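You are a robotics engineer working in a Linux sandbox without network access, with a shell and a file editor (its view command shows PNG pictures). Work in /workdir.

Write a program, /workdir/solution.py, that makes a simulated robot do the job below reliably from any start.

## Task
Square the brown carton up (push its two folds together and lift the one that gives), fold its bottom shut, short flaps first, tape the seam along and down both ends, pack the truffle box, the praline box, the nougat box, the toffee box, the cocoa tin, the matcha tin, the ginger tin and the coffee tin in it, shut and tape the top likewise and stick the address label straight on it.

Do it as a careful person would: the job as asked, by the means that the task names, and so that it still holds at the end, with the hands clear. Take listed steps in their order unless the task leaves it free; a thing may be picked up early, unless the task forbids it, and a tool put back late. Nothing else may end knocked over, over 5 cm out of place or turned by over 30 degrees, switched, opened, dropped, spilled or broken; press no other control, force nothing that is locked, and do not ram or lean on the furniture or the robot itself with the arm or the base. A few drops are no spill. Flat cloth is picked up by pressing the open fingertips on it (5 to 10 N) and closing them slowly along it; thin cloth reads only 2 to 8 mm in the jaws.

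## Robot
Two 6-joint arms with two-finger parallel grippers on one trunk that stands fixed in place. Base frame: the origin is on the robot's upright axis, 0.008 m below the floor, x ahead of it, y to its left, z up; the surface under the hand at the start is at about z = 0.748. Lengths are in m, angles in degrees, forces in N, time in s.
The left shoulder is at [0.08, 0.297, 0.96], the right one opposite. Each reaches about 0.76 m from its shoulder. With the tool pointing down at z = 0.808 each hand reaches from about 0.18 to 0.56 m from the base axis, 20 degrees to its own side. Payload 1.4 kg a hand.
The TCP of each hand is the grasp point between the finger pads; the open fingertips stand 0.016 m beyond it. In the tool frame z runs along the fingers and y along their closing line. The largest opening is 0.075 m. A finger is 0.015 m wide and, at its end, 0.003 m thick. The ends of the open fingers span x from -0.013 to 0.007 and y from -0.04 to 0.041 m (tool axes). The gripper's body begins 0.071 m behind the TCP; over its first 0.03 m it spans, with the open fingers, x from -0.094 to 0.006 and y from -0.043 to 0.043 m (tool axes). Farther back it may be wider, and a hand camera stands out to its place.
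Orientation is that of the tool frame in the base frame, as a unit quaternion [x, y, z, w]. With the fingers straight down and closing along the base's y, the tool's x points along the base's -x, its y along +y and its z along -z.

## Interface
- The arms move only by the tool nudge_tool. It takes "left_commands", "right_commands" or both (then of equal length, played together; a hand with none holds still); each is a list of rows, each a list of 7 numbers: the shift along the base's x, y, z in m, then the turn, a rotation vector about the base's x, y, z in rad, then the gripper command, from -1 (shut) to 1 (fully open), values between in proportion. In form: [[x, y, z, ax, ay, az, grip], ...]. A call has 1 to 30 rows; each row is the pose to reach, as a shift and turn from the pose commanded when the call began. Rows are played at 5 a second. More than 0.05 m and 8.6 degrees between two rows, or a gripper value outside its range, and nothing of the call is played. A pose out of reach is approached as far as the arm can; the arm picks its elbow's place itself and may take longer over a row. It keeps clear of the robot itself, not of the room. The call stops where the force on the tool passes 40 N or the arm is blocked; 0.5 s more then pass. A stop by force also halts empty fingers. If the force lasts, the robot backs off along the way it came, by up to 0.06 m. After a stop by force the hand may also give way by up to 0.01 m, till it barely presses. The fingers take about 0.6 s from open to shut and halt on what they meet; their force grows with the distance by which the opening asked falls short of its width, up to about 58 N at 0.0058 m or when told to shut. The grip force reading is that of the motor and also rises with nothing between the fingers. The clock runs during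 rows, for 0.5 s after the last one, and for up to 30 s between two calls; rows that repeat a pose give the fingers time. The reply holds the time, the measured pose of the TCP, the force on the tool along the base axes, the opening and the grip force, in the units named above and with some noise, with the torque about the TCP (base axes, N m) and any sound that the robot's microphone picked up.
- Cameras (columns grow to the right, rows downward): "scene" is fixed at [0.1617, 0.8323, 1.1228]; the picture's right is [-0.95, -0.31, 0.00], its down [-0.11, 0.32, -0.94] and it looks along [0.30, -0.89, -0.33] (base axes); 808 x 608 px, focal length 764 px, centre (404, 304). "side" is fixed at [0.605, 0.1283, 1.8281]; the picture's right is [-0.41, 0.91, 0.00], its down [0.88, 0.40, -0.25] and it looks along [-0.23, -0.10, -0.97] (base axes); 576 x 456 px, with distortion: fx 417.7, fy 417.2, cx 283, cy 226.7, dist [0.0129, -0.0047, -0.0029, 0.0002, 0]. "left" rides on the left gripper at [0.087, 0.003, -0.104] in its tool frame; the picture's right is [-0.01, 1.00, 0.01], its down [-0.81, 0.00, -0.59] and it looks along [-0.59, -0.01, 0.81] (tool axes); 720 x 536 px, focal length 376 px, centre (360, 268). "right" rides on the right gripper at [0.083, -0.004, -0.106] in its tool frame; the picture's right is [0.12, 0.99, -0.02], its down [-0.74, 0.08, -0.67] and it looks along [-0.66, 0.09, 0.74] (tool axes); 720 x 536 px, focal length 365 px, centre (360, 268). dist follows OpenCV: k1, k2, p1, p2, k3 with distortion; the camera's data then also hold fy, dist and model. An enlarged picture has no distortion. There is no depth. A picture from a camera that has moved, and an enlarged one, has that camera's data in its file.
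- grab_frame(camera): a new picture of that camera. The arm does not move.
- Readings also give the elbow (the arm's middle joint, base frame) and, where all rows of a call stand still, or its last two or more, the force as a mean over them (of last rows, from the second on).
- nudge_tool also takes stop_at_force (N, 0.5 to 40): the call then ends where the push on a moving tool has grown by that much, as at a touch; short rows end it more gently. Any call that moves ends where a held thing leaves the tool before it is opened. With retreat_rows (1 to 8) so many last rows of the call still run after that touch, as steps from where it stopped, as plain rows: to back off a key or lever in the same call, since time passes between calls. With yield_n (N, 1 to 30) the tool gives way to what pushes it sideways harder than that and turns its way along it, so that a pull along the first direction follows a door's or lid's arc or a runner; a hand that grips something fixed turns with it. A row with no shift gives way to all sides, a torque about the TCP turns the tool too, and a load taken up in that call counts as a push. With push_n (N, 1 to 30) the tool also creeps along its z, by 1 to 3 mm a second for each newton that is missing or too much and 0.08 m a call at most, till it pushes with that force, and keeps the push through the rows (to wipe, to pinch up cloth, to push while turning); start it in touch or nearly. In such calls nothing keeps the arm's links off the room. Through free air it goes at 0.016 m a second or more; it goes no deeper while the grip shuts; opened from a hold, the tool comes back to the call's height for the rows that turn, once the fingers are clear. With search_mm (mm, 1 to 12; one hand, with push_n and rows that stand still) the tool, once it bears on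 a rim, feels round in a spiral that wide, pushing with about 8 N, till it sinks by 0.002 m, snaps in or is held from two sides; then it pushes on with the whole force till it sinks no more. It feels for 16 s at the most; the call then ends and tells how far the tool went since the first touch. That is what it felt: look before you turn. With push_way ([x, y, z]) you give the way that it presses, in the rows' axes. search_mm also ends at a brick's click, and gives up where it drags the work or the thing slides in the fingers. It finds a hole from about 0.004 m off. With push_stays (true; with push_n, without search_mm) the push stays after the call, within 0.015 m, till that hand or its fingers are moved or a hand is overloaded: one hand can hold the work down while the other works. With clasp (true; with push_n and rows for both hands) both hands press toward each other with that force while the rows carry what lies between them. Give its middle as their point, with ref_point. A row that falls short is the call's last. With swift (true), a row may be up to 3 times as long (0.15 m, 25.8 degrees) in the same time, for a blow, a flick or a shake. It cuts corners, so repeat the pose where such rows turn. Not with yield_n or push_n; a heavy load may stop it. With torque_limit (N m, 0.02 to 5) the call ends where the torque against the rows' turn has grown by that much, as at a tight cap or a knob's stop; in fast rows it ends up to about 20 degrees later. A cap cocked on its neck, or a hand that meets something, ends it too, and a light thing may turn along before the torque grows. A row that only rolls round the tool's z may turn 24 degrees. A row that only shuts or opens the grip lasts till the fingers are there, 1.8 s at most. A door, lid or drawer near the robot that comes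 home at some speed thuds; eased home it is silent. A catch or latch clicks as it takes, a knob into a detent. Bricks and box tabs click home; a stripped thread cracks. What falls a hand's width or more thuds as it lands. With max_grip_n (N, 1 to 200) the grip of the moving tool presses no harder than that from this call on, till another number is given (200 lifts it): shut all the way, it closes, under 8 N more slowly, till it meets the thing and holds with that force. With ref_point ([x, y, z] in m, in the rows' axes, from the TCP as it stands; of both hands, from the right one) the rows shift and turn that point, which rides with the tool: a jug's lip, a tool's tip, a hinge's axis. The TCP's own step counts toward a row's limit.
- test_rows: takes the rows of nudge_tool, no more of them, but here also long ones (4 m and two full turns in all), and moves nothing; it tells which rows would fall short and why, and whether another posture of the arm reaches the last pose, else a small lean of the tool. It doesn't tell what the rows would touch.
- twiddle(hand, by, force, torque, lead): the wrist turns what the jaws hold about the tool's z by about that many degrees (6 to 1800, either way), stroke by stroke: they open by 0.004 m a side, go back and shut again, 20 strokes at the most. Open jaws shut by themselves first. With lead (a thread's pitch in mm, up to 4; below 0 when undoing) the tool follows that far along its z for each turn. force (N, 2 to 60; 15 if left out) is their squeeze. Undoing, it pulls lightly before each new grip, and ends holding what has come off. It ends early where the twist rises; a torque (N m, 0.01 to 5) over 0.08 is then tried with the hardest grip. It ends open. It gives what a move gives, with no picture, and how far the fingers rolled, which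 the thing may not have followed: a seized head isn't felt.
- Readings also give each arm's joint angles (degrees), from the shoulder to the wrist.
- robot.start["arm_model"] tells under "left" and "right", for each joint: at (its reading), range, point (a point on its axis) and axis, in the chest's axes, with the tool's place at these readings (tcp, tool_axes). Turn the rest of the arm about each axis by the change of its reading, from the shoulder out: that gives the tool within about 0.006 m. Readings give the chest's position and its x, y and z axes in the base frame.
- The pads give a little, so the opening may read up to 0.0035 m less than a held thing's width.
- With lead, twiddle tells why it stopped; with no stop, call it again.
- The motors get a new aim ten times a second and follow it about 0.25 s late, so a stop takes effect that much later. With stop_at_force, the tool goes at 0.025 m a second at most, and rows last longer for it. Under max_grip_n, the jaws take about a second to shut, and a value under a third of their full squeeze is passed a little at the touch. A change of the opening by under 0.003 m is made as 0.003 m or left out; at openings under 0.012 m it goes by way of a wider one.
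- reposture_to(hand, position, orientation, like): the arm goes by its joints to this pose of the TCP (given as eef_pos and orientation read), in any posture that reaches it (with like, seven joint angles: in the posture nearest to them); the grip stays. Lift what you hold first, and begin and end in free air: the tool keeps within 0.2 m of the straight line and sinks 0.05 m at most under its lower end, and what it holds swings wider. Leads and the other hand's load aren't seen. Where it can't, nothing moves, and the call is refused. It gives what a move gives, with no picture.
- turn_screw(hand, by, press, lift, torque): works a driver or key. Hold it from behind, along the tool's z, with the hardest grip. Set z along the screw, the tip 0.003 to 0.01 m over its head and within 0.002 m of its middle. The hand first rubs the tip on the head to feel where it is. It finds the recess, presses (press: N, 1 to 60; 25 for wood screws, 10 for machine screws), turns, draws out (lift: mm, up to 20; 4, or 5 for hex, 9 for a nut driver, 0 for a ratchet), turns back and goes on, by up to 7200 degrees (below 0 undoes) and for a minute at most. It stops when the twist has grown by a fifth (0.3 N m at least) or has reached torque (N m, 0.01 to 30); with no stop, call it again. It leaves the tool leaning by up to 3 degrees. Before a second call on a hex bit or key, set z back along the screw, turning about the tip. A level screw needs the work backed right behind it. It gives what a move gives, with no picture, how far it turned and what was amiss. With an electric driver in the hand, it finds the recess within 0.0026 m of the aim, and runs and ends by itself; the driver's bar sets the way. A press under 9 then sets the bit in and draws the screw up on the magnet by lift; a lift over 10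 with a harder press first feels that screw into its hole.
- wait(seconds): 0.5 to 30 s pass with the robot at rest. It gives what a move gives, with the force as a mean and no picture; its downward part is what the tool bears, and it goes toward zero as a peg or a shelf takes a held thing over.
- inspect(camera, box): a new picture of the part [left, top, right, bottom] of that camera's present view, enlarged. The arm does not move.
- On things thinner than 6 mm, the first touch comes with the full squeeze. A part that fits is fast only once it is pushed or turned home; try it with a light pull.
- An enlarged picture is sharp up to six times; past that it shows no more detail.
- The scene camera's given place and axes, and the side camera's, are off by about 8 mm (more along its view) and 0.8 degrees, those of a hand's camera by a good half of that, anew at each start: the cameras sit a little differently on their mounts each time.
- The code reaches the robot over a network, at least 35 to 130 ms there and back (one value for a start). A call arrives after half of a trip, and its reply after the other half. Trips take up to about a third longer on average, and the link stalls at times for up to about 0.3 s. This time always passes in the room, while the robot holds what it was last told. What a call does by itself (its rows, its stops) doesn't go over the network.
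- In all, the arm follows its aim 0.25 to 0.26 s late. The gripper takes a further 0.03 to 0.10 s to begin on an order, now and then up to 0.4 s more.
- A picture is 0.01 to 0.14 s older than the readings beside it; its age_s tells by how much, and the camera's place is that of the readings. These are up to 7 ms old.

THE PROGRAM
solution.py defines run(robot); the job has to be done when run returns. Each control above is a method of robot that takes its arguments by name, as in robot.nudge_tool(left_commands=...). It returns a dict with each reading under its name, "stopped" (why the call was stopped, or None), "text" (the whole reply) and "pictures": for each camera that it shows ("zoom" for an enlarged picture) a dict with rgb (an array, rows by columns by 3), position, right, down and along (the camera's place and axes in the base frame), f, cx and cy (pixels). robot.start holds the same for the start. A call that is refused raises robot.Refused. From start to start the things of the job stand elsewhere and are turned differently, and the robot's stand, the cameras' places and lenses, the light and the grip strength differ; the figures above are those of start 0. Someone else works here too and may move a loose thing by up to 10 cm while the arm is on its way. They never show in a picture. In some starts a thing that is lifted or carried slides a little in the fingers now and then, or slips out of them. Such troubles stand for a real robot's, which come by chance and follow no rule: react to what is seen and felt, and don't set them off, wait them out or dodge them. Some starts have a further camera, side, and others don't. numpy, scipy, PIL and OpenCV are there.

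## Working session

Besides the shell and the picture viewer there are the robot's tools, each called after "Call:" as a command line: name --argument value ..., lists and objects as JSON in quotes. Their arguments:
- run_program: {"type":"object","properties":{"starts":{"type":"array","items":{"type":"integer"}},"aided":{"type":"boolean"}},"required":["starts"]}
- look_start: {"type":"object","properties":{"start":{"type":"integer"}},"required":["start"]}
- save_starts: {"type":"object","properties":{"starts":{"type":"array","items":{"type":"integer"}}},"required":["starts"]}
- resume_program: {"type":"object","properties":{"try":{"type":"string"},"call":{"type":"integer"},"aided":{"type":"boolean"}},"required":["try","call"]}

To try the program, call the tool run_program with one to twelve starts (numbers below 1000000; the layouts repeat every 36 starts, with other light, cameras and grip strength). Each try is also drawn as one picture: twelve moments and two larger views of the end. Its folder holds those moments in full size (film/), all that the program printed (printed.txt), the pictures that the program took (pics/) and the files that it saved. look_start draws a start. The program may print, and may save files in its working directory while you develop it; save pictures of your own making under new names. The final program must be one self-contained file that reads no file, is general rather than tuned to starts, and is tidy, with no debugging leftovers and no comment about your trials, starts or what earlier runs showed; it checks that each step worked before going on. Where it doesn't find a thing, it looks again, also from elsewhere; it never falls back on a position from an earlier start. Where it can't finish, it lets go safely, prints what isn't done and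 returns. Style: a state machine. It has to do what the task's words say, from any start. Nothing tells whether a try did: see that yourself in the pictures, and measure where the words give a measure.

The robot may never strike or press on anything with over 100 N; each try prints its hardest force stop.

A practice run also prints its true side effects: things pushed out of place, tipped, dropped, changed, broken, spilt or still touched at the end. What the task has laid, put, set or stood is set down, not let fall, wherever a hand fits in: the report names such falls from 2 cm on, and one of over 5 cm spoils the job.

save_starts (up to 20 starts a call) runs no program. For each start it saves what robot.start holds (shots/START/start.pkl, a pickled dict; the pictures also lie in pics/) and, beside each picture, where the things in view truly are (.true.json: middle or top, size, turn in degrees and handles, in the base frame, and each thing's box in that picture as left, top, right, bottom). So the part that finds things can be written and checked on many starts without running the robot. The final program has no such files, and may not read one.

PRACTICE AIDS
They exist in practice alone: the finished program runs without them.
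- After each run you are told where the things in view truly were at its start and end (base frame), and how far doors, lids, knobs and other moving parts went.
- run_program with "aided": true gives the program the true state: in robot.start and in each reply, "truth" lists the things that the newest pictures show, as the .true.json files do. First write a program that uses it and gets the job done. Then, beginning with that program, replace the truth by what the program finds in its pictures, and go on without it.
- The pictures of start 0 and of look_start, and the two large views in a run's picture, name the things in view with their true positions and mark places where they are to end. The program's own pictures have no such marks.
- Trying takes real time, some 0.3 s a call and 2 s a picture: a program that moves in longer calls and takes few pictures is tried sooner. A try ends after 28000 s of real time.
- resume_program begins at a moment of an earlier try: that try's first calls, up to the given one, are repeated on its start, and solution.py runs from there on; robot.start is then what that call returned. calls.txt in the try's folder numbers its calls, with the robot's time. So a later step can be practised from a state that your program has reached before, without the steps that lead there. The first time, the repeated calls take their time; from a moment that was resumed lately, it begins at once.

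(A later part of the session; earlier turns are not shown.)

```bash
cd /workdir; sed -n 44,85p src/6_plans.py; cat src/3_see.py
```

```text
        return centres.reshape(1, -1, 3), np.tile(radii, len(centres))


class Plan:
    """All the ways (a cost and aims each) in which a hand could do a step, in a frame that is placed later."""

    def __init__(self, ways, opening=0, near=(), load=None):
        costs, self.ways = zip(*ways)
        self.P, self.R = (np.array([[getattr(aim.pose, part) for aim in way] for way in self.ways]) for part in 'pR')
        self.hand, self.near = hand_balls(opening), near
        room = np.ones(len(costs))
        for block in near:
            centres = self.P[:, :, None] + self.hand[:, :3] @ self.R.swapaxes(2, 3)
            room = np.minimum(room, ease((block.distance(centres) - self.hand[:, 3])[..., 8:].min((1, 2))))
        self.kept = np.flatnonzero(room > 0)
        self.P, self.R, self.room, self.worth = (k[self.kept] for k in (self.P, self.R, room, np.exp(-np.array(costs))))
        self.hand = self.hand if load is None else np.vstack([self.hand, load])

    def best(self, arm, frames, blocks, other=None, least=0.):
        """The best way for an arm, with the plan's frame in one place or in one for each aim."""
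        frames = frames if isinstance(frames, list) else [frames] * self.P.shape[1]
        p, R = np.array([f.p for f in frames]), np.array([f.R for f in frames])
        Q, margin = arm.chain.solve_all(((R @ self.P[..., None])[..., 0] + p).reshape(-1, 3), (R @ self.R).reshape(-1, 3, 3))
        Q, bound = Q.reshape(-1, len(frames), 6), np.minimum(margin.reshape(-1, len(frames)).min(1) / 16, self.room)
        order, space, chosen = np.argsort(-bound * self.worth), Space(arm.chain, self.hand, blocks, other), None
        for start in range(0, len(order), 12):
            some = order[start:start + 12]
            if bound[some[0]] * self.worth[some[0]] <= least:
                break
            gaps = space.gaps(Q[some].reshape(-1, 6)).reshape(len(some), -1).min(1)
            centres, radii = arm.chain.balls(Q[some].reshape(-1, 6), NOWHERE)
            centres = (centres.reshape(len(some), len(frames), -1, 3) - p[:, None]) @ R
            for block in self.near:
                gaps = np.minimum(gaps, (block.distance(centres) - radii).min((1, 2)))
            merits = np.minimum(bound[some], ease(gaps)) * self.worth[some]
            if merits.max() > least:
                least, chosen = float(merits.max()), self.ways[self.kept[some[merits.argmax()]]]
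        return Step(least, arm, [aim.within(f) for aim, f in zip(chosen, frames)], self.hand) if chosen else Step()


def finest(steps):
    return max(steps, key=lambda step: step.merit)


# ---------------------------------------------------------------- pictures

def chroma(rgb):
    logs = np.log(rgb + 6)
    return np.stack([logs[..., 0] - logs[..., 1], logs[..., 2] - logs[..., 1]], -1)


def sample(image, pixels):
    rows = pixels.reshape(len(pixels), -1, 2).astype(np.float32)
    return cv2.remap(image, rows, None, cv2.INTER_LINEAR, borderMode=cv2.BORDER_REPLICATE).reshape(pixels.shape[:-1] + image.shape[2:])


class Colour:
    """Ranges of hue (degrees), of strength (0 to 1) and of lightness (the table's is 1)."""

    def __init__(self, hue=None, strength=(-1, 2), light=(-1, 9)):
        self.hue, self.strength, self.light = hue, strength, light

    def likeness(self, rgb):
        """1 for this colour, -1 for another, 0 where it is too dark to tell."""
        hue, strength, light = np.moveaxis(cv2.cvtColor(rgb.reshape(len(rgb), -1, 3), cv2.COLOR_RGB2HSV).reshape(rgb.shape), -1, 0)
        alike = np.minimum(np.minimum(strength - self.strength[0], self.strength[1] - strength) / .06,
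                           np.minimum(light - self.light[0], self.light[1] - light) / .06)
        if self.hue is None:
            return np.clip(alike, -1, 1)
        alike = np.minimum(alike, ((self.hue[1] - self.hue[0]) / 2 - np.abs(wrap(hue - sum(self.hue) / 2))) / 4)
        return np.clip(alike, -1, 1) * np.clip((light - .15) / .15, np.where(alike > 0, .4, 0), 1).astype(np.float32)


BROWN, RED, AMBER = Colour((20, 52), (.22, 2)), Colour((-8, 16), (.55, 2)), Colour((24, 44), (.58, 2))
NAVY, DARK = Colour((195, 235), (.12, 2), (-1, .8)), Colour(light=(-1, .55))
WHITE, CREAM = Colour(None, (-1, .15), (1.1, 9)), Colour(None, (-1, .3), (1.1, 9))


class View:
    """A picture, balanced on the grey table, and its camera (x right, y down, z along)."""
    COARSE = 6

    def __init__(self, data, arms, arm=None):
        rgb, self.f, self.centre = np.asarray(data['rgb'], np.uint8), data['f'], vec(data['cx'], data['cy']) - .5
        if data.get('dist') is not None:
            K, plain = (np.array([[self.f, 0, self.centre[0]], [0, fy, self.centre[1]], [0, 0, 1]]) for fy in (data['fy'], self.f))
            rgb = cv2.undistort(rgb, K, np.array(data['dist']), None, plain)
        self.rgb, self.size = cv2.GaussianBlur(rgb, (0, 0), .7), vec(*rgb.shape[1::-1])
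        self.given = self.pose = Pose(data['position'], frame(data['along'], vec(*data['right'])))
        self.arm, self.doubt = arm, np.repeat([.0015, .004], 3)
        if arm:
            self.read_q, self.mount = arm.read_q, arm.read_pose.inv() @ self.given
            self.pose = arm.camera(self.read_q, self.mount)
        self.gain, self.covered = self.balance(), self.cover(arms)

    def balance(self):
        few = self.rgb[::self.COARSE, ::self.COARSE].reshape(-1, 3).astype(np.float32)
        few = few[(few.max(1) < 250) & (few.max(1) > .5 * np.percentile(few.max(1), 85))]
        tints, grey, white = chroma(few), np.zeros(2), 170
        for width in (.25, .12, .06, .04):
            near = np.linalg.norm(tints - grey, axis=1) < width
            if near.sum() > 150:
                grey, white = np.median(tints[near], 0), np.median(few[near, 1])
        return (np.exp([-grey[0], 0, -grey[1]]) / white).astype(np.float32)

    def lattice(self):
        return np.stack(np.meshgrid(*(np.arange(0, n, self.COARSE) for n in self.size)), -1)

    def cover(self, arms):
        """A coarse picture of how far along each ray an arm is met."""
        rays = self.rays(self.lattice()).astype(np.float32)
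        rays /= np.linalg.norm(rays, axis=2, keepdims=True)
        covered = np.full(rays.shape[:2], 9, np.float32)
        for arm in arms:
            centres, radii = arm.chain.balls(arm.q, arm.hand())
            for centre, radius in zip(centres[0] - self.pose.p, radii + (.002 if arm is self.arm else .006)):
                far = norm(centre)
                if centre @ self.pose.R[:, 2] > .04 and far > radius:
                    np.minimum(covered, far, covered, where=rays @ centre.astype(np.float32) > math.sqrt(far ** 2 - radius ** 2))
        return covered

    def project(self, points, pose=None):
        pose = pose or self.pose
        q = (points - pose.p) @ pose.R
        return q[..., :2] / np.maximum(q[..., 2:], .002) * self.f + self.centre

    def rays(self, pixels, pose=None):
        flat_rays = (pixels - self.centre) / self.f
        return np.concatenate([flat_rays, np.ones_like(flat_rays[..., :1])], -1) @ (pose or self.pose).R.T

    def shows(self, points, pixels):
        """Which points lie in the picture with no arm before them."""
        inside = ((pixels >= 3) & (pixels <= self.size - 4)).all(-1)
        column, row = np.moveaxis(np.rint(np.where(inside[..., None], pixels, 0) / self.COARSE - .1).astype(int), -1, 0)
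        return inside & (self.covered[row, column] > np.linalg.norm(points - self.pose.p, axis=-1))

    def colours(self, pixels):
        return sample(self.rgb, pixels) * self.gain


# ---------------------------------------------------------------- seeking things on the table

CELL = .005
CELLS = np.moveaxis(np.mgrid[20:220, -180:160, :1][..., 0], 0, -1) * CELL


def votes(views, colour, height):
    """A map of the table: how much the pictures agree on this colour at this height."""
    points, total, count = CELLS + Z * height, 0, .5
    for view in views:
        pixels = view.project(points)
        seen = view.shows(points, pixels)
        total, count = total + colour.likeness(view.colours(pixels)) * seen, count + seen
    return (total / count).astype(np.float32)


def seek(probes, yaws, allowed=True):
    """The place, turn and score at which probes (a map, points, a weight) add up to most."""
    best = (None, 0, -np.inf)
    for yaw in yaws:
        score = 0
        for table, points, weight in probes:
            cells = np.rint(np.asarray(points)[:, :2] @ rot(Z, yaw)[:2, :2].T / CELL).astype(int)
            n = np.abs(cells).max()
            kernel = np.zeros((2 * n + 1, 2 * n + 1), np.float32)
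            np.add.at(kernel, tuple(cells.T + n), weight / len(cells))
            score = score + cv2.filter2D(table, -1, kernel, borderType=cv2.BORDER_CONSTANT)
        score = np.where(allowed, score, -9)
        cell = np.unravel_index(score.argmax(), score.shape)
        if score[cell] > best[2]:
            best = (CELLS[cell], yaw, float(score[cell]))
    return best


def oblong(x0, x1, y0, y1):
    return np.array([(x0, y0), (x1, y0), (x1, y1), (x0, y1)])


def disc(x, y, radius, n=20):
    return np.array([(x + radius * cos(a), y + radius * sin(a)) for a in np.arange(n) * 360 / n])


def line(a, b):
    return np.linspace(a, b, int(math.dist(a, b) / CELL) + 1, endpoint=False)


def border(outline):
    """Points along an outline."""
    return np.vstack([line(a, b) for a, b in zip(outline, np.roll(outline, -1, 0))])


def filled(outline):
    """Points all over a convex outline."""
    middle = outline.mean(0)
    return np.vstack([border(middle + (outline - middle) * s) for s in (.2, .4, .6, .8, 1)])


# ---------------------------------------------------------------- fitting shapes to pictures

class Solid:
    """A prism: a convex outline (anticlockwise in the pose's xy) between two heights. A fluted one has a cut edge on top."""

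    def __init__(self, pose, outline, low, high, colour=None, fluted=False):
        self.n, self.colour, self.fluted = len(outline), colour, fluted
        corners = np.empty((2, self.n, 3))
        corners[..., :2], corners[0, :, 2], corners[1, :, 2] = outline, low, high
        self.corners, self.up = pose @ corners.reshape(-1, 3), pose.R[:, 2]

    @cached_property
    def faces(self):
        """Outward normals and offsets of the sides, then of the bottom and the top."""
        low = self.corners[:self.n]
        normals = np.cross(np.roll(low, -1, 0) - low, self.up)
        normals = np.vstack([normals / np.linalg.norm(normals, axis=1)[:, None], -self.up, self.up])
        return normals, (normals * np.vstack([low, low[0], self.corners[self.n]])).sum(1)

    def rim(self, eye):
        """Pairs of corners between a face that the eye sees and one that it doesn't."""
        normals, offsets = self.faces
        seen, n = normals @ eye > offsets, self.n
        pairs = [(i, i + n) for i in range(n) if seen[i] != seen[i - 1]]
        return pairs + [(i + k * n, (i + 1) % n + k * n) for k in (0, 1) for i in range(n) if seen[i] != seen[n + k]]

    def met(self, eye, rays):
        """How far along each ray it is met (infinite for a miss)."""
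        normals, offsets = self.faces
        slope = rays @ normals.T
        t = (offsets - normals @ eye) / np.where(np.abs(slope) < 1e-9, 1e-9, slope)
        enter, leave = np.where(slope < 0, t, 0).max(-1), np.where(slope < 0, np.inf, t).min(-1)
        return np.where(enter < leave, enter, np.inf)


class Marks:
    """Points on the outlines and cut edges of solids, as far as a camera sees them."""

    def __init__(self, solids, view, pose, step):
        self.solids, self.view = solids, view
        corners, first, lines = np.vstack([s.corners for s in solids]), 0, []
        for k, solid in enumerate(solids):
            if solid.colour:
                lines += [(first + i, first + i, first + j, first + j, k, 0) for i, j in solid.rim(pose.p)]
            if solid.fluted and unit(pose.p - solid.corners[4]) @ solid.up > .2:
                lines.append((first + 4, first + 5, first + 6, first + 7, k, 1))
            first += len(solid.corners)
        lines = np.array(lines, int).reshape(-1, 6)
        p, q = corners[lines[:, :2]].mean(1), corners[lines[:, 2:4]].mean(1)
        length = np.linalg.norm(q - p, axis=1)
        counts = np.clip(length * view.f / np.linalg.norm((p + q) / 2 - pose.p, axis=1) / step + .5, 0, 40).astype(int)
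        line = np.repeat(np.arange(len(lines)), counts)
        share = (np.arange(len(line)) - (np.cumsum(counts) - counts)[line] + .5) / counts[line]
        self.ends, self.weights = lines[line, :4], np.column_stack([1 - share, 1 - share, share, share]) / 2
        points, owners, fluted = self.points(corners), lines[line, 4], lines[line, 5] > 0
        pixels, depth = view.project(points, pose), (points - pose.p) @ pose.R[:, 2]
        along = view.project(points + ((q - p) / length[:, None])[line] * .001, pose) - pixels
        normals = along[:, ::-1] * (1, -1) / (np.linalg.norm(along, axis=1)[:, None] + 1e-9)
        inward = view.project(np.array([s.corners.mean(0) for s in solids])[owners] * .02 + points * .98, pose)
        normals *= np.where(((pixels - inward) * normals).sum(1) < 0, -1, 1)[:, None]
        keep, rays = view.shows(points, pixels), view.rays(np.stack([pixels, pixels + normals * 1.2]), pose)
        for solid in solids:
            straight, beside = solid.met(pose.p, rays)
            alike = np.array([s.colour is solid.colour for s in solids])[owners]
            keep &= (straight > depth - .003) & (np.isinf(beside) | ~alike | fluted)
        self.ends, self.weights, self.pixels, self.normals, self.owners, self.fluted, self.depth = (
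            k[keep] for k in (self.ends, self.weights, pixels, normals, owners, fluted, depth))

    def points(self, corners):
        return (corners[self.ends] * self.weights[..., None]).sum(1)

    def offsets(self, reach):
        """How far along each normal the picture has that edge, and how plainly (0 to 1)."""
        view, fluted, span = self.view, self.fluted, int(np.clip(reach / 2, 3, 8))
        steps = np.arange(-reach - span - 1, reach + span + 2)
        lines = self.pixels[:, None] + self.normals[:, None] * steps[:, None]
        rgb, response = view.colours(lines), np.zeros(lines.shape[:2], np.float32)
        kernel = np.sign(np.arange(span, -span - 1, -1.))[None] / (2 * span)
        for colour in {self.solids[k].colour for k in set(self.owners[~fluted])}:
            mine = np.array([s.colour is colour for s in self.solids])[self.owners] & ~fluted
            response[mine] = cv2.filter2D(colour.likeness(rgb[mine]), -1, kernel) * 2 - .7
        if fluted.any():
            across = self.normals[fluted, None, None, ::-1] * (1, -1) * view.f / self.depth[fluted, None, None, None]
            band = view.colours(lines[fluted][:, :, None] + across * np.linspace(-.006, .006, 13)[:, None])
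            light = band.max(-1)
            ripple = np.abs(np.diff(light, axis=2)).mean(2) / (light.mean(2) + .1) * (BROWN.likeness(band.mean(2)) > -.2)
            response[fluted] = np.tanh(cv2.GaussianBlur(ripple, (0, 1), 1.5) * 6) * 1.3 - .3
        i = (response - .3 * (steps / reach) ** 2 - 9 * (np.abs(steps) > reach)).argmax(1)
        rows, near = np.arange(len(i))[:, None], np.clip(i[:, None] + np.arange(-2, 3), 1, len(steps) - 2)
        slope = np.linalg.norm(np.diff(rgb, axis=1), axis=2)
        peak = np.where(fluted[:, None], response[rows, near], (slope[:, 1:] + slope[:, :-1])[rows, near - 1])
        peak = (peak - peak.min(1)[:, None]) ** 2 + 1e-9
        return (steps[near] * peak).sum(1) / peak.sum(1), np.clip(response[rows[:, 0], i] * 1.5, 0, 1)


class Fit:
    """Adjusts a shape's numbers, and each camera within its doubt, until the shape's edges lie on the pictures'."""

    def __init__(self, shape, guess, doubt, views, reaches=(28, 18, 12, 8, 5, 4, 3), step=9, cameras=None):
        n, cameras = len(guess), cameras or (lambda x: [view.pose for view in views])
        start, doubt = np.r_[guess, np.zeros(6 * len(views))], np.concatenate([doubt] + [v.doubt for v in views])
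        x = start.copy()
        for reach in reaches:
            solids, poses = shape(x[:n]), cameras(x[:n])
            corners = np.vstack([s.corners for s in solids])
            varied = [(np.vstack([s.corners for s in shape(y)]), cameras(y)) for y in x[:n] + np.diag(doubt[:n]) * .01]
            J, miss, trust, self.found = [np.zeros((0, len(x)))], [[]], [[]], []
            for k, view in enumerate(views):
                own = slice(n + 6 * k, n + 6 * k + 6)
                slip = twist(x[own])
                marks = Marks(solids, view, poses[k] @ slip, step)
                if not len(marks.pixels):
                    continue
                offset, plain = marks.offsets(reach)
                points, rows = marks.points(corners), np.zeros((len(offset), len(x)))
                shifted = [view.project(marks.points(c), p[k] @ slip) for c, p in varied]
                shifted += [view.project(points, poses[k] @ twist(y)) for y in x[own] + np.diag(view.doubt) * .01]
                rows[:, np.r_[:n, own]] = (((np.array(shifted) - marks.pixels) * marks.normals).sum(2) * 100).T
                J, miss, trust = J + [rows], miss + [offset], trust + [plain]
                self.found.append((marks, offset, plain))
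            J, miss, trust = np.vstack(J), np.concatenate(miss), np.concatenate(trust)
            change = np.zeros(len(x))
            for width in reach * np.array([1, .6, .4, .3, .25, .25]):
                weighed = J.T * (trust / (1 + ((miss - J @ change) / width) ** 2) ** 2 / (1 + width) ** 2 / 3)
                change = np.linalg.solve(weighed @ J + np.eye(len(x)), weighed @ miss + (start - x) / doubt)
            x += change * doubt
        agree = trust * (np.abs(miss - J @ change) < 1.5)
        self.x, self.count, self.share = x[:n], float(agree.sum()), float(agree.sum() / max(len(agree), 1))
        self.solids = shape(self.x)
        self.cameras = {view: pose @ twist(slip) for view, pose, slip in zip(views, cameras(self.x), x[n:].reshape(-1, 6))}

    def overlap(self, colour):
        """1 if the shape has this colour all over and nothing right beside it has, else less by the share that differs."""
        wrong, area = 0, 0
        for view, pose in self.cameras.items():
            pixels = view.lattice()[::2, ::2]
            rays = view.rays(pixels, pose)
            far = np.min([solid.met(pose.p, rays) for solid in self.solids], 0) * np.linalg.norm(rays, axis=2)
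            seen, inside, alike = view.covered[::2, ::2] > np.minimum(far, 2), np.isfinite(far), colour.likeness(view.colours(pixels))
            beside = (cv2.dilate(inside.astype(np.uint8), np.ones((7, 7))) > 0) & ~inside
            wrong, area = wrong + (seen & (inside & (alike < -.5) | beside & (alike > .6))).sum(), area + (seen & inside).sum()
        return (area - wrong) / (area + 5)
```

```bash
cd /workdir; grep -n "def \|^class " src/90_work.py; sed -n 1,110p src/90_work.py; grep -n "ROBOT" src/1_core.py; cat dev/u.py | head -120
```

```text
13:def tilts(place):
18:class Worker(Mover):
23:    def either(self, plan, carton, least=0.):
26:    def holding(self, carton, grip=gun_grip(True)):
35:    def fit_for_taping(self, carton, least=0.):
41:    def fit_for_shutting(self, carton, least=0.):
49:    def packing(self, carton, place, tilt, least=0.):
52:    def fit_for_packing(self, carton, least=0.):
59:    def work_place(self, carton, packing):
73:    def squaring(self, blocks):
83:    def course(self):
96:    def open_up(self, harder):
124:    def shearing(self, target, sides, shift, turn, least=0.):
142:    def true_up(self, target):
160:    def keep_down(self, end, side):
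165:        def beginning_with(first):
179:    def bend(self, side, proud=None):
205:    def stand_back(self, arm):
213:    def crease(self, side, opening):
231:    def press_roller(self, x, z, pitch, force):
246:    def float_roller(self, pitch, *points):
259:    def shut_flaps(self, step):
273:    def check_gun(self, within):
284:    def roll_tape(self, within):
316:    def cut_tape(self):
326:    def bare_spots(self):
342:    def dab(self, aim, force):
351:    def span(self):
355:    def tipping(self, start, goal, least=0.):
365:    def tip_over(self, target):
369:        def merit(choice, least):
400:    def enter(self, place, tilt, opening=None):
408:    def thread(self, aims):
414:    def stow(self, good, place, tilt):
434:    def shove(self, aims):
447:    def labelling(self, carton, least=0.):
464:    def take_label(self, step):
476:    def stick_label(self, take, lay, hold, place, grip):


# ---------------------------------------------------------------- working on the carton

FLOOR = BOARD - WALL
COLUMNS = (-.03, .027)
PLACES = [(Box, x, y, FLOOR) for x in COLUMNS for y in (.02, -.02)] + [(Tin, x, 0, FLOOR) for x in COLUMNS] + [
    (Tin, 0, y, FLOOR + Good.HEIGHT) for y in (.039, -.039)]
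PROUD = .023
PACKING_RANGE, SHUTTING_RANGE = ((.42, .05), -120), (((.43, -.125), -46), ((.47, -.125), -44))


def tilts(place):
    """The tilts of the hand at which it fits between the short flaps, with a good at this place."""
    return (9, 11) if place[1] < 0 else (5, 7) if place[1] else (-8, -4)


class Worker(Mover):
    """Squares, folds, tapes, tips, packs and labels."""

    # where the work is done

    def either(self, plan, carton, least=0.):
        return finest(plan.best(arm, carton.pose, self.surroundings(), None, least) for arm in self.arms)

    def holding(self, carton, grip=gun_grip(True)):
        """The left hand's steps while the gun goes along: it holds the flaps shut, then the carton steady."""
        steps = []
        for plan, part, wider in ((shutting_plan(), TAPING[:4], 0), (dab_plan(*STEADY), TAPING[3:], .028)):
            hand = np.vstack([hand_balls(Arm.FULL) + (0, 0, 0, wider), self.gun.balls(grip.inv())])
            gun = Step(1, self.right, [rolling(grip, *k).within(carton.pose) for k in part], hand)
            steps.append(plan.best(self.left, carton.pose, self.fixed(), gun.swept))
        return steps

    def fit_for_taping(self, carton, least=0.):
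        merit = self.room_for(carton)
        if merit > least:
            merit = min(merit, taping_plan().best(self.right, carton.pose, self.fixed(), None, least).merit)
        return min(merit, *(step.merit for step in self.holding(carton))) if merit > least else merit

    def fit_for_shutting(self, carton, least=0.):
        """How well the hands can fold what is left to fold of a carton that stands like this, and tape it."""
        merit, folds = self.fit_for_taping(carton, least), carton.folds
        for plan in [edge_plan(side) for side in folds if folds[side] < 36] + [squeeze_plan(side) for side in ENDS if folds[side] < 80]:
            if merit > least:
                merit = min(merit, self.either(plan, carton, least).merit)
        return merit

    def packing(self, carton, place, tilt, least=0.):
        return packing_plan(tilt, *place[1:], place[0] is Box).best(self.left, carton.pose, self.surroundings(), None, least)

    def fit_for_packing(self, carton, least=0.):
        merit = self.room_for(carton)
        for place in PLACES:
            if merit > least:
                merit = min(merit, finest(self.packing(carton, place, tilt, least / 2.5) for tilt in tilts(place)).merit * 2.5)
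        return merit

    def work_place(self, carton, packing):
        """The best place for the carton to be shut in, or packed in. It is best amid the range that the arms allow."""
        fitness, (middle, usual), (far, turn) = (self.fit_for_packing, PACKING_RANGE, (2, 600)) if packing else (
            self.fit_for_shutting, SHUTTING_RANGE[carton.closed], (.25, 40))
        others, choices = np.vstack([self.gun.balls(self.gun.pose)[::4, :3]] + [good.pose.p for good in self.goods if not good.packed]), []
        for foot, change in product(self.grid((.28, .58), (-.22, .3), .015), np.linspace(-1, 1, 9) * (40 if packing else 12)):
            crowd = (Block(flat(foot, usual + change), (LONG / 2, SHORT / 2, 1)).distance(others) < .05).sum()
            choices.append((1 - .05 * crowd - norm(foot[:2] - middle) / far - abs(change) / turn, (foot, usual + change)))
        place = pick_best(choices, lambda place, least: fitness(carton.placed(*place), least), .6)
        check(place, 'there is no place to work on the carton')
        return carton.placed(*place)

    # squaring

    def squaring(self, blocks):
        """Both hands' steps, and the carton as it will lie after them."""
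        carton = self.carton
        fold = carton.pose @ (vec(-LONG / 2, 0, -WALL / 2) - heading(carton.corner) * SHORT / 2)
        base, start = flat((*fold[:2], self.table.z), carton.pose.yaw), round(carton.corner) if carton.corner > 6 else 2
        options = [[squaring_plan(arm.side, off, start).best(arm, base, self.table.blocks(.011) + blocks[1:]) for arm in self.arms]
                   for off in (0, -.02, .02, -.035, .035)]
        return (max(options, key=lambda steps: round(min(step.merit for step in steps) * 4 + .4)),
                carton.changed(None, 75).placed(base @ (X * .18), base.yaw, True))

    def course(self):
        """The room that it takes to square the flat carton, stand it up and work on it."""
        steps, carton = self.squaring(self.fixed())
        check(min(step.merit for step in steps) > 0, 'the hands do not reach the folds')
        parts = [*steps, carton]
        while carton.lying:
            carton, steps, stages = self.next_rest(carton, self.places[0])
            parts += steps + stages
            check(len(parts) < 25, 'there is no way to stand the carton up')
        for a, b in zip([carton] + self.places, self.places):
            parts += [between(a.facing(b.pose.yaw), b, share) for share in (.25, .5, .75, 1)]
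        return np.vstack([zone_of(*parts, wider=.012), [(*self.feeder.pose @ (-X * far), .03) for far in (.05, .09, .13)]])

    def open_up(self, harder):
        """Push the two folds together, lift the right one, and bend the walls over so that they stay up."""
        carton, (left, right) = self.carton, self.arms
        steps, opened = self.squaring(self.fixed())
        check(min(step.merit for step in steps) > 0, 'the hands do not reach the folds')
        self.make_room(zone_of(*steps))
        self.approach(*steps, opening=0)
        self.confirm_carton()
        ways = {step.arm: step.aims for step in steps}
        if carton.corner < 6:
            self.go({arm: (way[1] + Z * (self.table.z - (way[1].pose @ way[1].at)[2] - .004)).exerting(-Z * 4)
                     for arm, way in ways.items()}, speed=.03, hold=2)
            ways = {arm: [aim + Z * ((arm.pose @ arm.aim.at)[2] - self.table.z) for aim in way] for arm, way in ways.items()}
        self.go({arm: way[1] for arm, way in ways.items()}, speed=.03, hold=1)
        self.settle(left, right, tolerance=.001)
228:ROBOT = [Block(Pose(middle), half) for middle, half in (
244:        self.chain, self.hand, self.blocks, self.other = chain, np.vstack([hand, self.OPEN_FINGERS]), ROBOT + list(blocks), other
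257:        close[:, 0] = close[len(ROBOT):, real:] = False
import os; os.environ['OPENBLAS_NUM_THREADS']='1'
import glob, pickle, time, json, sys
from PIL import Image
for f in sorted(glob.glob('/workdir/src/[0-9]*.py')): exec(compile(open(f).read(), f, 'exec'))
np.set_printoptions(precision=3, suppress=True, linewidth=170)
SURVEYED=[1,2,4,7,9,10,11,13,14,15,16,17]
def start_of(n): return pickle.load(open(f'/workdir/shots/{n}/start.pkl','rb'))
def arms_of(n):
    s=start_of(n); return [Arm(h,s['arm_model'][h],s) for h in ('left','right')]
def survey_views(n, arms, names=None, run='059'):
    d=f'/workdir/runs/{run}_start{n}/'; out=[]
    for c in pickle.load(open(d+'log.pkl','rb')):
        if c['cam']=='side' or not c['name'] or (names and c['name'] not in names): continue
        for a,r in zip(arms,c['arms']): a.read_pose,a.read_q,a.width=Pose(r['p'],r['R']),r['q'],r['w']
        v=View(dict(c,rgb=np.array(Image.open(d+c['name']+'.png').convert('RGB'))),arms,{a.name:a for a in arms}.get(c['cam'])); v.name=c['name']; out.append(v)
    return out
def truth_of(n): return pickle.load(open(f'/workdir/runs/059_start{n}/truth.pkl','rb'))
def grid(ims, cols, path='/tmp/g.png'):
    h=max(i.shape[0] for i in ims); w=max(i.shape[1] for i in ims)
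    ims=[np.pad(i,((0,h-i.shape[0]),(0,w-i.shape[1]),(0,0))) for i in ims]; ims+=[ims[0]*0]*(-len(ims)%cols)
    cv2.imwrite(path,np.vstack([np.hstack(ims[i:i+cols]) for i in range(0,len(ims),cols)]))
def drawn(found, w=400, crop=False):
    m,off,pl=found; v=m.view; im=v.rgb[:,:,::-1]; o=np.zeros(2)
    if crop:
        c=(m.pixels.max(0)+m.pixels.min(0))/2; r=max((m.pixels.max(0)-m.pixels.min(0))*(.5,.67))+15; o=c-(r,r*.75)
        im=cv2.getRectSubPix(np.ascontiguousarray(im),(int(2*r),int(1.5*r)),tuple(map(float,c))); o=c-(np.array(im.shape[1::-1])-1)/2
    s=w/im.shape[1]; im=cv2.resize(im,None,fx=s,fy=s,interpolation=cv2.INTER_AREA if s<1 else cv2.INTER_CUBIC)
    for p,f,t in zip((m.pixels-o+.5)*s-.5,off,pl):
        cv2.circle(im,tuple(np.round(p*8).astype(int).tolist()),9,(0,255,0) if t>.4 and abs(f)<1.5 else (0,0,255) if t>.4 else (255,0,0),-1,cv2.LINE_AA,3)
    cv2.putText(im,getattr(v,'name',''),(3,14),0,.5,(0,255,255),1); return im
def show(fits, cols=3, w=500, crop=False):
    grid([drawn(f,w,crop) for fit in (fits if isinstance(fits,list) else [fits]) for f in fit.found],cols)
def calibrated(n):
    x=pickle.load(open('/workdir/dev/cal.pkl','rb'))[n]; arms=arms_of(n)
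    arms[0].calibrate(x[4:19]); arms[1].calibrate(x[19:34]); V=survey_views(n,arms)
    for v in V:
        if not v.arm: v.pose=v.given@twist(x[34:])
    T=truth_of(n); t=T['brown carton']; G=flat(x[:3],x[3])@flat(vec(*t['centre'])-Z*BOARD/2,t['yaw']).inv()
    return arms,V,x,{k:flat(G@t['centre'],t['yaw']) for k,t in T.items() if 'yaw' in t and 'centre' in t}
exec(compile(open('/workdir/dev/spy.py').read(),'/workdir/dev/spy.py','exec'))
def state(run,n=None):
    d='/workdir/runs/%s_start%s/'%tuple(run.split('_')); n=n or int(open(d+'index.txt').read().split('\n')[-2].split()[0]); return load(d+'s%d.pkl'%n)
def view(run,name):
    d,T=load('/workdir/runs/%s_start%s/v/%s.pkl'%(*run.split('_'),name)); v=View.__new__(View); v.__dict__.update(d); v.rgb=cv2.imdecode(d['rgb'],1); v.truth=T; return v
def why(arm,pose,blocks,opening=.045,hand=None):
    q,m=arm.solve(pose); S=Space(arm.chain,hand_balls(opening) if hand is None else hand,blocks); c,r=arm.chain.balls(q,S.hand); r=r+S.slack
    g=sorted(((b.distance(c[0,3:])-r[3:]).min(),i,int((b.distance(c[0,3:])-r[3:]).argmin())+3-len(arm.chain.link)) for i,b in enumerate(S.blocks))[:2]
    return 'm%.0f q%s '%(m,np.degrees(q).round().astype(int))+' '.join('gap%.0f blk%s ball%d'%(a*1e3,mm(S.blocks[i].pose.p),k) for a,i,k in g)
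def unfolded(v,c,px=2000):
    """picture of left wall, top and right wall laid flat"""
    s,y=np.meshgrid(np.arange(-.225,.225,1/px),np.arange(.085,-.085,-1/px)); h=LONG/2+BOARD
    P=c.pose@np.column_stack([np.clip(s,-h,h).ravel(),y.ravel(),(BOARD-np.maximum(np.abs(s)-h,0)).ravel()])
    uv=v.project(P)[0] if isinstance(v.project(P),tuple) else v.project(P)
    im=cv2.remap(v.rgb[:,:,::-1],uv[:,:2].reshape(*s.shape,2).astype(np.float32),None,cv2.INTER_LINEAR)
    for k in (-h-.05,-h,h,h+.05): cv2.line(im,(int((k+.225)*px),0),(int((k+.225)*px),25),(255,255,0),1); cv2.line(im,(int((k+.225)*px),im.shape[0]),(int((k+.225)*px),im.shape[0]-25),(255,255,0),1)
    return im
def truths(run):
    f=open('/workdir/runs/%s_start%s/truths.pkl'%tuple(run.split('_')),'rb'); out={}
    while True:
        try: n,t,a=pickle.load(f); out[n]=(t,a)
        except EOFError: return out
def inside(run, calls, n0=None):
    job=state(run,n0); T=truths(run); last={}
    for n in calls:
        if n not in T: continue
        t,a=T[n]; job.truth=t; m,yaw,*_=job.true_carton(); C=flat((*m[:2],job.table.z),yaw).inv()
        p=C@job.left.chain.pose(a[0][0]); s='%d tip%s z%s'%(n,mm(p@TIP),np.round(p.R[:2,2]*57).astype(int))
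        for g in job.goods:
            k=t.get(g.name); q=C@(job.G@vec(*k['centre']))
            if abs(q[0])<.12 and abs(q[1])<.09:
                d=' %s%s y%.0f t%.0f'%(g.name[:4],mm(q),wrap(k.get('yaw',0)-yaw,90),k.get('tilt',0))
                if d!=last.get(g.name): s+=d; last[g.name]=d
        print(s)
def labels(run, a, b):
    job=state(run); T=truths(run); last=None
    for n in range(a,b):
        if n not in T: continue
        job.truth=t=T[n][0]; m,yaw,*_=job.true_carton(); k=t['address label']
        s='%s y%.0f t%.0f z%s'%(mm(flat((*m[:2],job.table.z),yaw).inv()@(job.G@vec(*k['centre']))),wrap(k['yaw']+90-yaw,180),k['tilt'],mm(vec(*k['foot_top_z'])+job.G.p[2]-job.table.z))
        if s!=last: print(n,s); last=s
def stows(run):
    import re
    job=state(run); T=truths(run); L=open('/workdir/runs/%s_start%s/trace.txt'%tuple(run.split('_'))).read().split('\n')
    N=[(int(l.split()[0][1:]),l.split()[2]) for l in L if l]
    def at(n):
        job.truth=T[n][0]; m,yaw,*_=job.true_carton(); return flat((*m[:2],job.table.z),yaw)
    for i,(n,w) in enumerate(N):
        if w=='stow.lower' and not N[i-1][1].endswith(('lower','lower.settle')):
            e=next((k for k,v in N[i:] if v.endswith(('release','recover'))),n); a=N[i-1][0]; C0,C1=at(a),at(e)
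            tip=lambda k,C: C.inv()@job.left.chain.pose(T[k][1][0][0])
            p=tip(e,C1)
            print(n,'top',mm((tip(a,C0)@TIP)[:2]),'down',mm(tip(n,C0)@TIP),'end',mm(p@TIP),'z',np.round(p.R[:2,2]*57).astype(int),'cam%+d'%np.sign(p.R[0,0]),'pushed',mm((C0.inv()@C1.p)[:2]),'%.0f'%(C1.yaw-C0.yaw),'age',a-min(T[a][0][k]['n'] for k in ('brown carton','brown carton back wall')))
def fits_of(run):
    class U(pickle.Unpickler):
        def persistent_load(s,k): return globals()[k]
    f=open('/workdir/runs/%s_start%s/fits.pkl'%tuple(run.split('_')),'rb'); out=[]
    while True:
        try: out.append(U(f).load())
        except EOFError: return out
def cfit(views,guess,z):
    def carton(x): return guess.changed(None, x[4], **dict(zip(guess.folds, x[5:]))).placed(x[:3], x[3], guess.lying)
    fit = Fit(lambda x: carton(x).solids(), [*guess.middle[:2], z, guess.pose.yaw, guess.corner, *guess.folds.values()],[.02, .02, .002, 8, .01 if guess.closed else 12, 6, 6, 6, 6], views, (36, 24, 16, 10, 6, 4, 3))
    return fit
def jumps(run):
    job=state(run); T=truths(run); last={}
    W={int(l.split()[0][1:]):l.split()[2] for l in open('/workdir/runs/%s_start%s/trace.txt'%tuple(run.split('_')))}
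    for n in sorted(T):
        t,a=T[n]
        for k,v in t.items():
            if not k.endswith(('box','tin','gun','label')) or v['n']!=n: continue
            c=job.G@vec(*v['centre']); H=[arm.chain.pose(x[0]) for arm,x in zip(job.arms,a)]; i=int(norm(H[1].p-c)<norm(H[0].p-c)); d=norm(H[i].p-c)
            up=v['foot_top_z'][0]+job.G.p[2]-job.table.z>.02; rel=H[i].inv()@c
            if k in last:
                n0,c0,d0,up0,rel0=last[k]
                if not up and not up0 and norm(c-c0)>.012: print(run,n0,n,W.get(n),k,'moved',mm(c-c0),'hand at %.0f->%.0f'%(d0*1e3,d*1e3))
                if up and up0 and max(d,d0)<(.09 if 'gun' in k else .025) and norm(rel-rel0)>.005 and 'label' not in k: print(run,n0,n,W.get(n),k,'slid',mm(rel-rel0))
            last[k]=(n,c,d,up,rel)
def bends(run,side):
    T=truths(run); job=state(run); L=[l.split() for l in open('/workdir/runs/%s_start%s/trace.txt'%tuple(run.split('_')))]
    seq=[]
```

```bash
cd /workdir; sed -n 110,123p src/90_work.py; sed -n 400,446p src/90_work.py; sed -n 222,275p src/1_core.py; cat dev/dry.py; cat dev/dr.sh; tail -22 dev/u.py
```

```text
        self.settle(left, right, tolerance=.001)
        along = carton.pose.R[:, 0]
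        self.go({arm: way[2].exerting() + along * arm.side * .006 for arm, way in ways.items()}, speed=.03, hold=1)
        for first, last, share in ((2, 3, .35), (2, 4, harder), (4, 7, 1)):
            self.go({arm: [aim.exerting(aim.force * share) for aim in way[first:last]] for arm, way in ways.items()}, speed=.035, hold=1)
            if abs((left.lag() - right.lag()) @ along) > .025:
                self.go({arm: [aim.exerting() for aim in way[last - 1::-1]] for arm, way in ways.items()}, speed=.05)
                raise Trouble('the folds did not give')
        self.go({arm: way[7:] for arm, way in ways.items()}, speed=.045, hold=15)
        self.go({right: ways[right][:-len(BENDING) - 1:-1]}, speed=.04)
        self.back_off({right: along * .1}, .04)
        self.carton, self.likely = opened, [carton, opened.changed(None, 35).placed(opened.foot, carton.pose.yaw, True)]
        self.back_off({left: -left.aim.pose.R[:, 2] * .03, right: Z * .05})

    def enter(self, place, tilt, opening=None):
        """Bring the left hand over a place in the carton. Returns its aims, for the long walls as they are seen from there."""
        step = self.packing(self.carton, place, tilt)
        check(step.merit > 0, 'the hand does not get into the carton')
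        self.approach(step, opening=opening)
        across, shift = self.carton.pose.R[:, 1], self.confirm_carton(self.left).pose.p - self.carton.pose.p
        return [aim + across * (shift @ across) for aim in step.aims]

    def thread(self, aims):
        """Lead the left hand through aims one by one, making up for what it strays sideways."""
        for aim in aims:
            self.go({self.left: aim}, speed=.07, hold=1)
            self.left.urge(self.left.lag() * (.6, .6, 0))

    def stow(self, good, place, tilt):
        """Put a good in its place in the carton."""
        arm = self.left
        self.take_good(good, self.picking(good, tilt, OFF_MIDDLE))
        self.lift(arm)
        aims = self.enter(place, tilt)
        check(arm.width > good.WIDTHS[0], f'the {good.name} slipped from the jaws')
        self.thread(aims[:5])
        if arm.lag()[2] < -.01:
            self.blocked[place] += 1
            if self.blocked[place] < 3:
                self.thread(aims[3::-1])
                raise Trouble(f'something lies where the {good.name} is to go')
        else:
            self.go({arm: aims[5] + Z * (.004 + arm.lag()[2])}, speed=.04, hold=2)
        self.release(arm, arm.width + .009)
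        good.packed = True
        self.thread(aims[6:7])
        self.shove(aims)

    def shove(self, aims):
        """Push a box that the hand is over against the long wall, and leave the carton."""
        if aims[7:]:
            above, beside, pushed = aims[7:]
            self.jaws(self.left, 0)
            self.thread([above, beside])
            self.go({self.left: pushed}, speed=.04, hold=1)
            self.left.relax()
            self.go({self.left: pushed.toward(beside, .5)}, speed=.06)
        self.thread(aims[3::-1])

    # labelling


    def distance(self, points):
        x, y, z = np.moveaxis(np.abs((points - self.pose.p) @ self.pose.R) - self.half, -1, 0)
        return np.sqrt(sum(np.maximum(d, 0) ** 2 for d in (x, y, z))) + np.minimum(np.maximum(np.maximum(x, y), z), 0)


ROBOT = [Block(Pose(middle), half) for middle, half in (
    ((.02, 0, .62), (.135, .49, .275)), ((.06, .3, .94), (.055, .06, .05)), ((.06, -.3, .94), (.055, .06, .05)),
    ((-.03, 0, 1.2), (.035, .04, .5)), ((-.03, 0, 1.56), (.12, .12, .1)))]


def gap_between(a, b):
    """Least gap between two sets of balls, row by row."""
    squares = (a[0] ** 2).sum(2)[:, :, None] + (b[0] ** 2).sum(2)[:, None] - 2 * a[0] @ b[0].swapaxes(1, 2)
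    return (np.sqrt(np.abs(squares)) - a[1][:, None] - b[1]).reshape(len(squares), -1).min(1)


class Space:
    """The room as one arm has it, with its hand's balls and the other arm's. The robot keeps its body clear of open fingers."""
    OPEN_FINGERS = hand_balls(.075)[[4, 5, 10, 11, 18, 19, 24, 25]] + (0, 0, 0, .012)

    def __init__(self, chain, hand, blocks, other=None):
        self.chain, self.hand, self.blocks, self.other = chain, np.vstack([hand, self.OPEN_FINGERS]), ROBOT + list(blocks), other
        self.slack = np.r_[np.full(len(chain.link), .008), np.clip(np.linalg.norm(self.hand[:, :3], axis=1) * .05, 0, .008)]
        self.middles, self.spans = np.array([(b.pose.p, np.abs(b.pose.R) @ b.half) for b in self.blocks]).swapaxes(0, 1)

    def gaps(self, Q):
        """The least gap in each posture, as far as it is under 0.03 m."""
        centres, radii = self.chain.balls(Q, self.hand)
        centres, radii, own = centres[:, 2:], (radii + self.slack)[2:], len(self.chain.link) - 2
        low, high = centres.min(0), centres.max(0)
        middle, span = (low + high) / 2, (high - low) / 2 + radii[:, None] + .03
        real = -len(self.OPEN_FINGERS)
        gap = np.minimum(.03, .02 + gap_between((centres[:, :3], radii[:3]), (centres[:, own:real], radii[own:real])))
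        close = (np.abs(middle - self.middles[:, None]) < span + self.spans[:, None]).all(2)
        close[:, 0] = close[len(ROBOT):, real:] = False
        for block, near in zip(self.blocks, close):
            if near.any():
                gap = np.minimum(gap, (block.distance(centres[:, near]) - radii[near]).min(1))
        if self.other is not None:
            close = (np.abs(middle - self.other[0][0, :, None]) < span + self.other[1][:, None, None]).all(2)
            close[:, real:] = False
            if close.any():
                near, theirs = close.any(0), close.any(1)
                gap = np.minimum(gap, gap_between((centres[:, near], radii[near]), (self.other[0][:, theirs], self.other[1][theirs])))
        return gap

    def route(self, q0, q1, margin=.02, shunned=()):
        """Joint way points from q0 to q1, round the shunned blocks if that can be. Near its ends the way may be as tight as they are."""
        ends, spaces = np.array([q0, q1]), [self] + ([Space(self.chain, self.hand, shunned)] if shunned else [])
        tights = [np.minimum(space.gaps(ends) - .001, margin) for space in spaces]

        def free(a, b):
            Q = np.linspace(a, b, int(np.abs(b - a).max() / .025) + 2)
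"""Dry run: ideal robot, beliefs are true."""
from u import *
import u, traceback
class Fake:
    class Refused(Exception): pass
    def __init__(s,n):
        s.start=dict(start_of(n)); s.t=0
        s.P={h:Pose(s.start[h+'_eef_pos'],Rotation.from_quat(s.start[h+'_orientation']).as_matrix()) for h in ('left','right')}; s.w={h:.075 for h in s.P}
    def nudge_tool(s,**k):
        r=dict(stopped=None,text='heard: rip')
        for h in s.P:
            if h+'_commands' in k:
                c=k[h+'_commands'][-1]; n=len(k[h+'_commands'])
                s.P[h]=Pose(s.P[h].p+c[:3],expm(c[3:6])@s.P[h].R); s.w[h]=(c[6]+1)/2*.075
            r.update({h+'_eef_pos':s.P[h].p,h+'_orientation':Rotation.from_matrix(s.P[h].R).as_quat(),h+'_ft_force':np.zeros(3),h+'_gripper_width':max(s.w[h],s.job.want.get(h,0)),h+'_gripper_force':0})
        s.t+=n*.2+.7
        return r
STIFFNESS[:]=1e6
Label.refine=lambda s,v,g: setattr(s,"pose",g) or True
class Dry(Job):
    def __init__(s,n,lay):
        s.want={}; f=Fake(n); f.job=s; super().__init__(f); s.lay=lay; s.out=[]
    def calibrate(s):
        L=s.lay; s.table=Table.__new__(Table); s.table.pose=flat(*L['table']); s.table.z=L['carton'][2]
        s.carton=Carton(corner=2).placed(L['carton'][:3],L['carton'][3],True)
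    def find(s,t,views): t.pose=flat((*s.lay[t.name.replace('tape ','').replace('label ','')][0][:2],s.table.z),s.lay[t.name.replace('tape ','').replace('label ','')][1]); return True
    def relocate(s,t,arm,g): t.pose=g; s.want.clear(); s.out.append('D'); return True
    def bare_spots(s): return 0
    def review_goods(s): list(s.tour(s.left,np.mean([g.pose.p for g in s.goods],0)))
    def look(s,arm=None):
        s.robot.t+=2; v=View.__new__(View); v.doubt=0; v.given=v.pose=Pose(); return v
    def fit_carton(s,views,guess,*a): return (1.3 if guess is s.carton else .5),guess,{v:Pose() for v in views}
    def confirm(s,t,arm):
        if t is not s.feeder and s.state!='return_gun' or t is s.gun and norm(t.pose.p-s.gun_home.p)>.01: s.want[arm.name]=.046 if isinstance(t,Good) else .02
        return Pose()
    def nudge_gun(s):
        s.gun.refine=lambda *a: True; s.out.append('N'); super().nudge_gun(); s.want.clear()
    def release(s,arm,o): s.want.pop(arm.name,0); super().release(arm,o)
    def approach(s,*steps,**k):
        s.low=min([s.low]+[st.merit for st in steps]); super().approach(*steps,**k)
    def shift_good(s,g,*a): s.out.append('g'); super().shift_good(g,*a)
    def turn_gun(s,*a): super().turn_gun(*a); s.out.append('GUN%d(%.2f,%.2f,%.0f)'%(s.gun_turned,*s.gun.pose.p[:2],s.gun.pose.yaw))
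    def slide(s,g): super().slide(g); s.out.append('S(%.2f,%.2f,%.0f)'%(*g.foot[:2],g.pose.yaw))
    def see_roller(s): return Z
    def carry_toward(s,*t): super().carry_toward(*t); s.out.append('C(%.2f,%.2f,%.0f)'%(*s.carton.pose.p[:2],s.carton.pose.yaw))
def dry(n,lay,tb=False):
    j=Dry(n%100,lay); t0=time.time(); last=None
    try:
        while j.state:
            if j.state!=last: j.low=1; t1=time.time(); last=j.state; k=0
            j.state=getattr(j,j.state)(); k+=1
            check(k<25,'loop')
            if j.state!=last: j.out.append('%s:%.1f'%(last,j.low)+('/%.0fs'%(time.time()-t1) if time.time()-t1>3 else ''))
        r='ok'
    except Trouble as e:
        r='FAIL %s: %s @%s'%(j.state,e,[f.name for f in traceback.extract_tb(e.__traceback__)][2:-1])
    print(n,r,'cpu %.0f sim %.0f'%(time.time()-t0,j.robot.t),' '.join(j.out),flush=True)
    return j
LAY=pickle.load(open('/workdir/dev/layouts.pkl','rb'))
if __name__=='__main__':
    for n in map(int,sys.argv[1:]) if sys.argv[1:] else LAY: dry(n,LAY[n])
#!/bin/bash
cd /workdir/dev; a=(); b=(); i=0; for n in ${@:-1 2 4 7 9 10 11 13 14 15 16 17}; do if ((i++%2)); then a+=($n); else b+=($n); fi; done
: > /tmp/d1.txt; ([ ${#a[@]} -gt 0 ] && timeout 550 python3 dry.py ${a[@]} > /tmp/d1.txt 2>&1 &  timeout 550 python3 dry.py ${b[@]} > /tmp/d2.txt 2>&1; wait); cat /tmp/d1.txt /tmp/d2.txt | sed -E 's/ [a-z_]*:(1.0|0.[6-9])(\/[0-9]s)?//g; s/0\././g' | cut -c1-420
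def nearest(run,n,k=3):
    T=truths(run); ns=[int(l.split()[0]) for l in open('/workdir/runs/%s_start%s/index.txt'%tuple(run.split('_')))]; job=state(run,max(m for m in ns if m<=n))
    B=[a.chain.balls(x[0],hand_balls(x[1])) for a,x in zip(job.arms,T[n][1])]
    d=np.linalg.norm(B[0][0][0][:,None]-B[1][0][0],axis=2)-B[0][1][:,None]-B[1][1]
    print(run,n,'arms',[(int(i),int(j),round(d[i,j]*1e3)) for i,j in zip(*np.unravel_index(np.argsort(d.ravel())[:k],d.shape))],[np.degrees(x[0]).round().astype(int).tolist() for x in T[n][1]])
    job.truth=T[n][0]; m,yaw,_,corner,folds,_=job.true_carton(); c=job.carton.changed(**folds).placed(vec(*m[:2],job.table.z),yaw,job.carton.lying)
    for a,(C,r) in zip(job.arms,B):
        g=np.array([b.distance(C[0,:12])-r[:12] for b in c.blocks()+job.fixed()]); i,j=np.unravel_index(g.argmin(),g.shape); print('  ',a.name,'block',i,'ball',j,round(g.min()*1e3))
    return job,B
def run_of(n): return '%d_%d'%(114 if n<26 else 116,n)
def surveyed(run):
    """job after the survey and its calibrated survey views"""
    d='/workdir/runs/%s_start%s/'%tuple(run.split('_')); j=state(run,int(open(d+'index.txt').readline().split()[0]))
    V=[view(run,k) for k in sorted((f[:-4] for f in os.listdir(d+'v') if int(f[:-5])<=43),key=lambda k:int(k[:-1]))]
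    for v in V:
        v.arm=v.arm and getattr(j,v.arm); v.pose=v.arm.camera(v.read_q,v.mount) if v.arm else v.given@j.scene_error
    return j,V
def topview(V,z):
    tot,cnt=0,1e-3
    for v in V:
        P=CELLS+Z*z; px=v.project(P); s=v.shows(P,px)[...,None]; tot=tot+v.colours(px)*s; cnt=cnt+s
    return np.clip(tot/cnt*150,0,255).astype(np.uint8)[::-1,::-1,::-1].copy()
```

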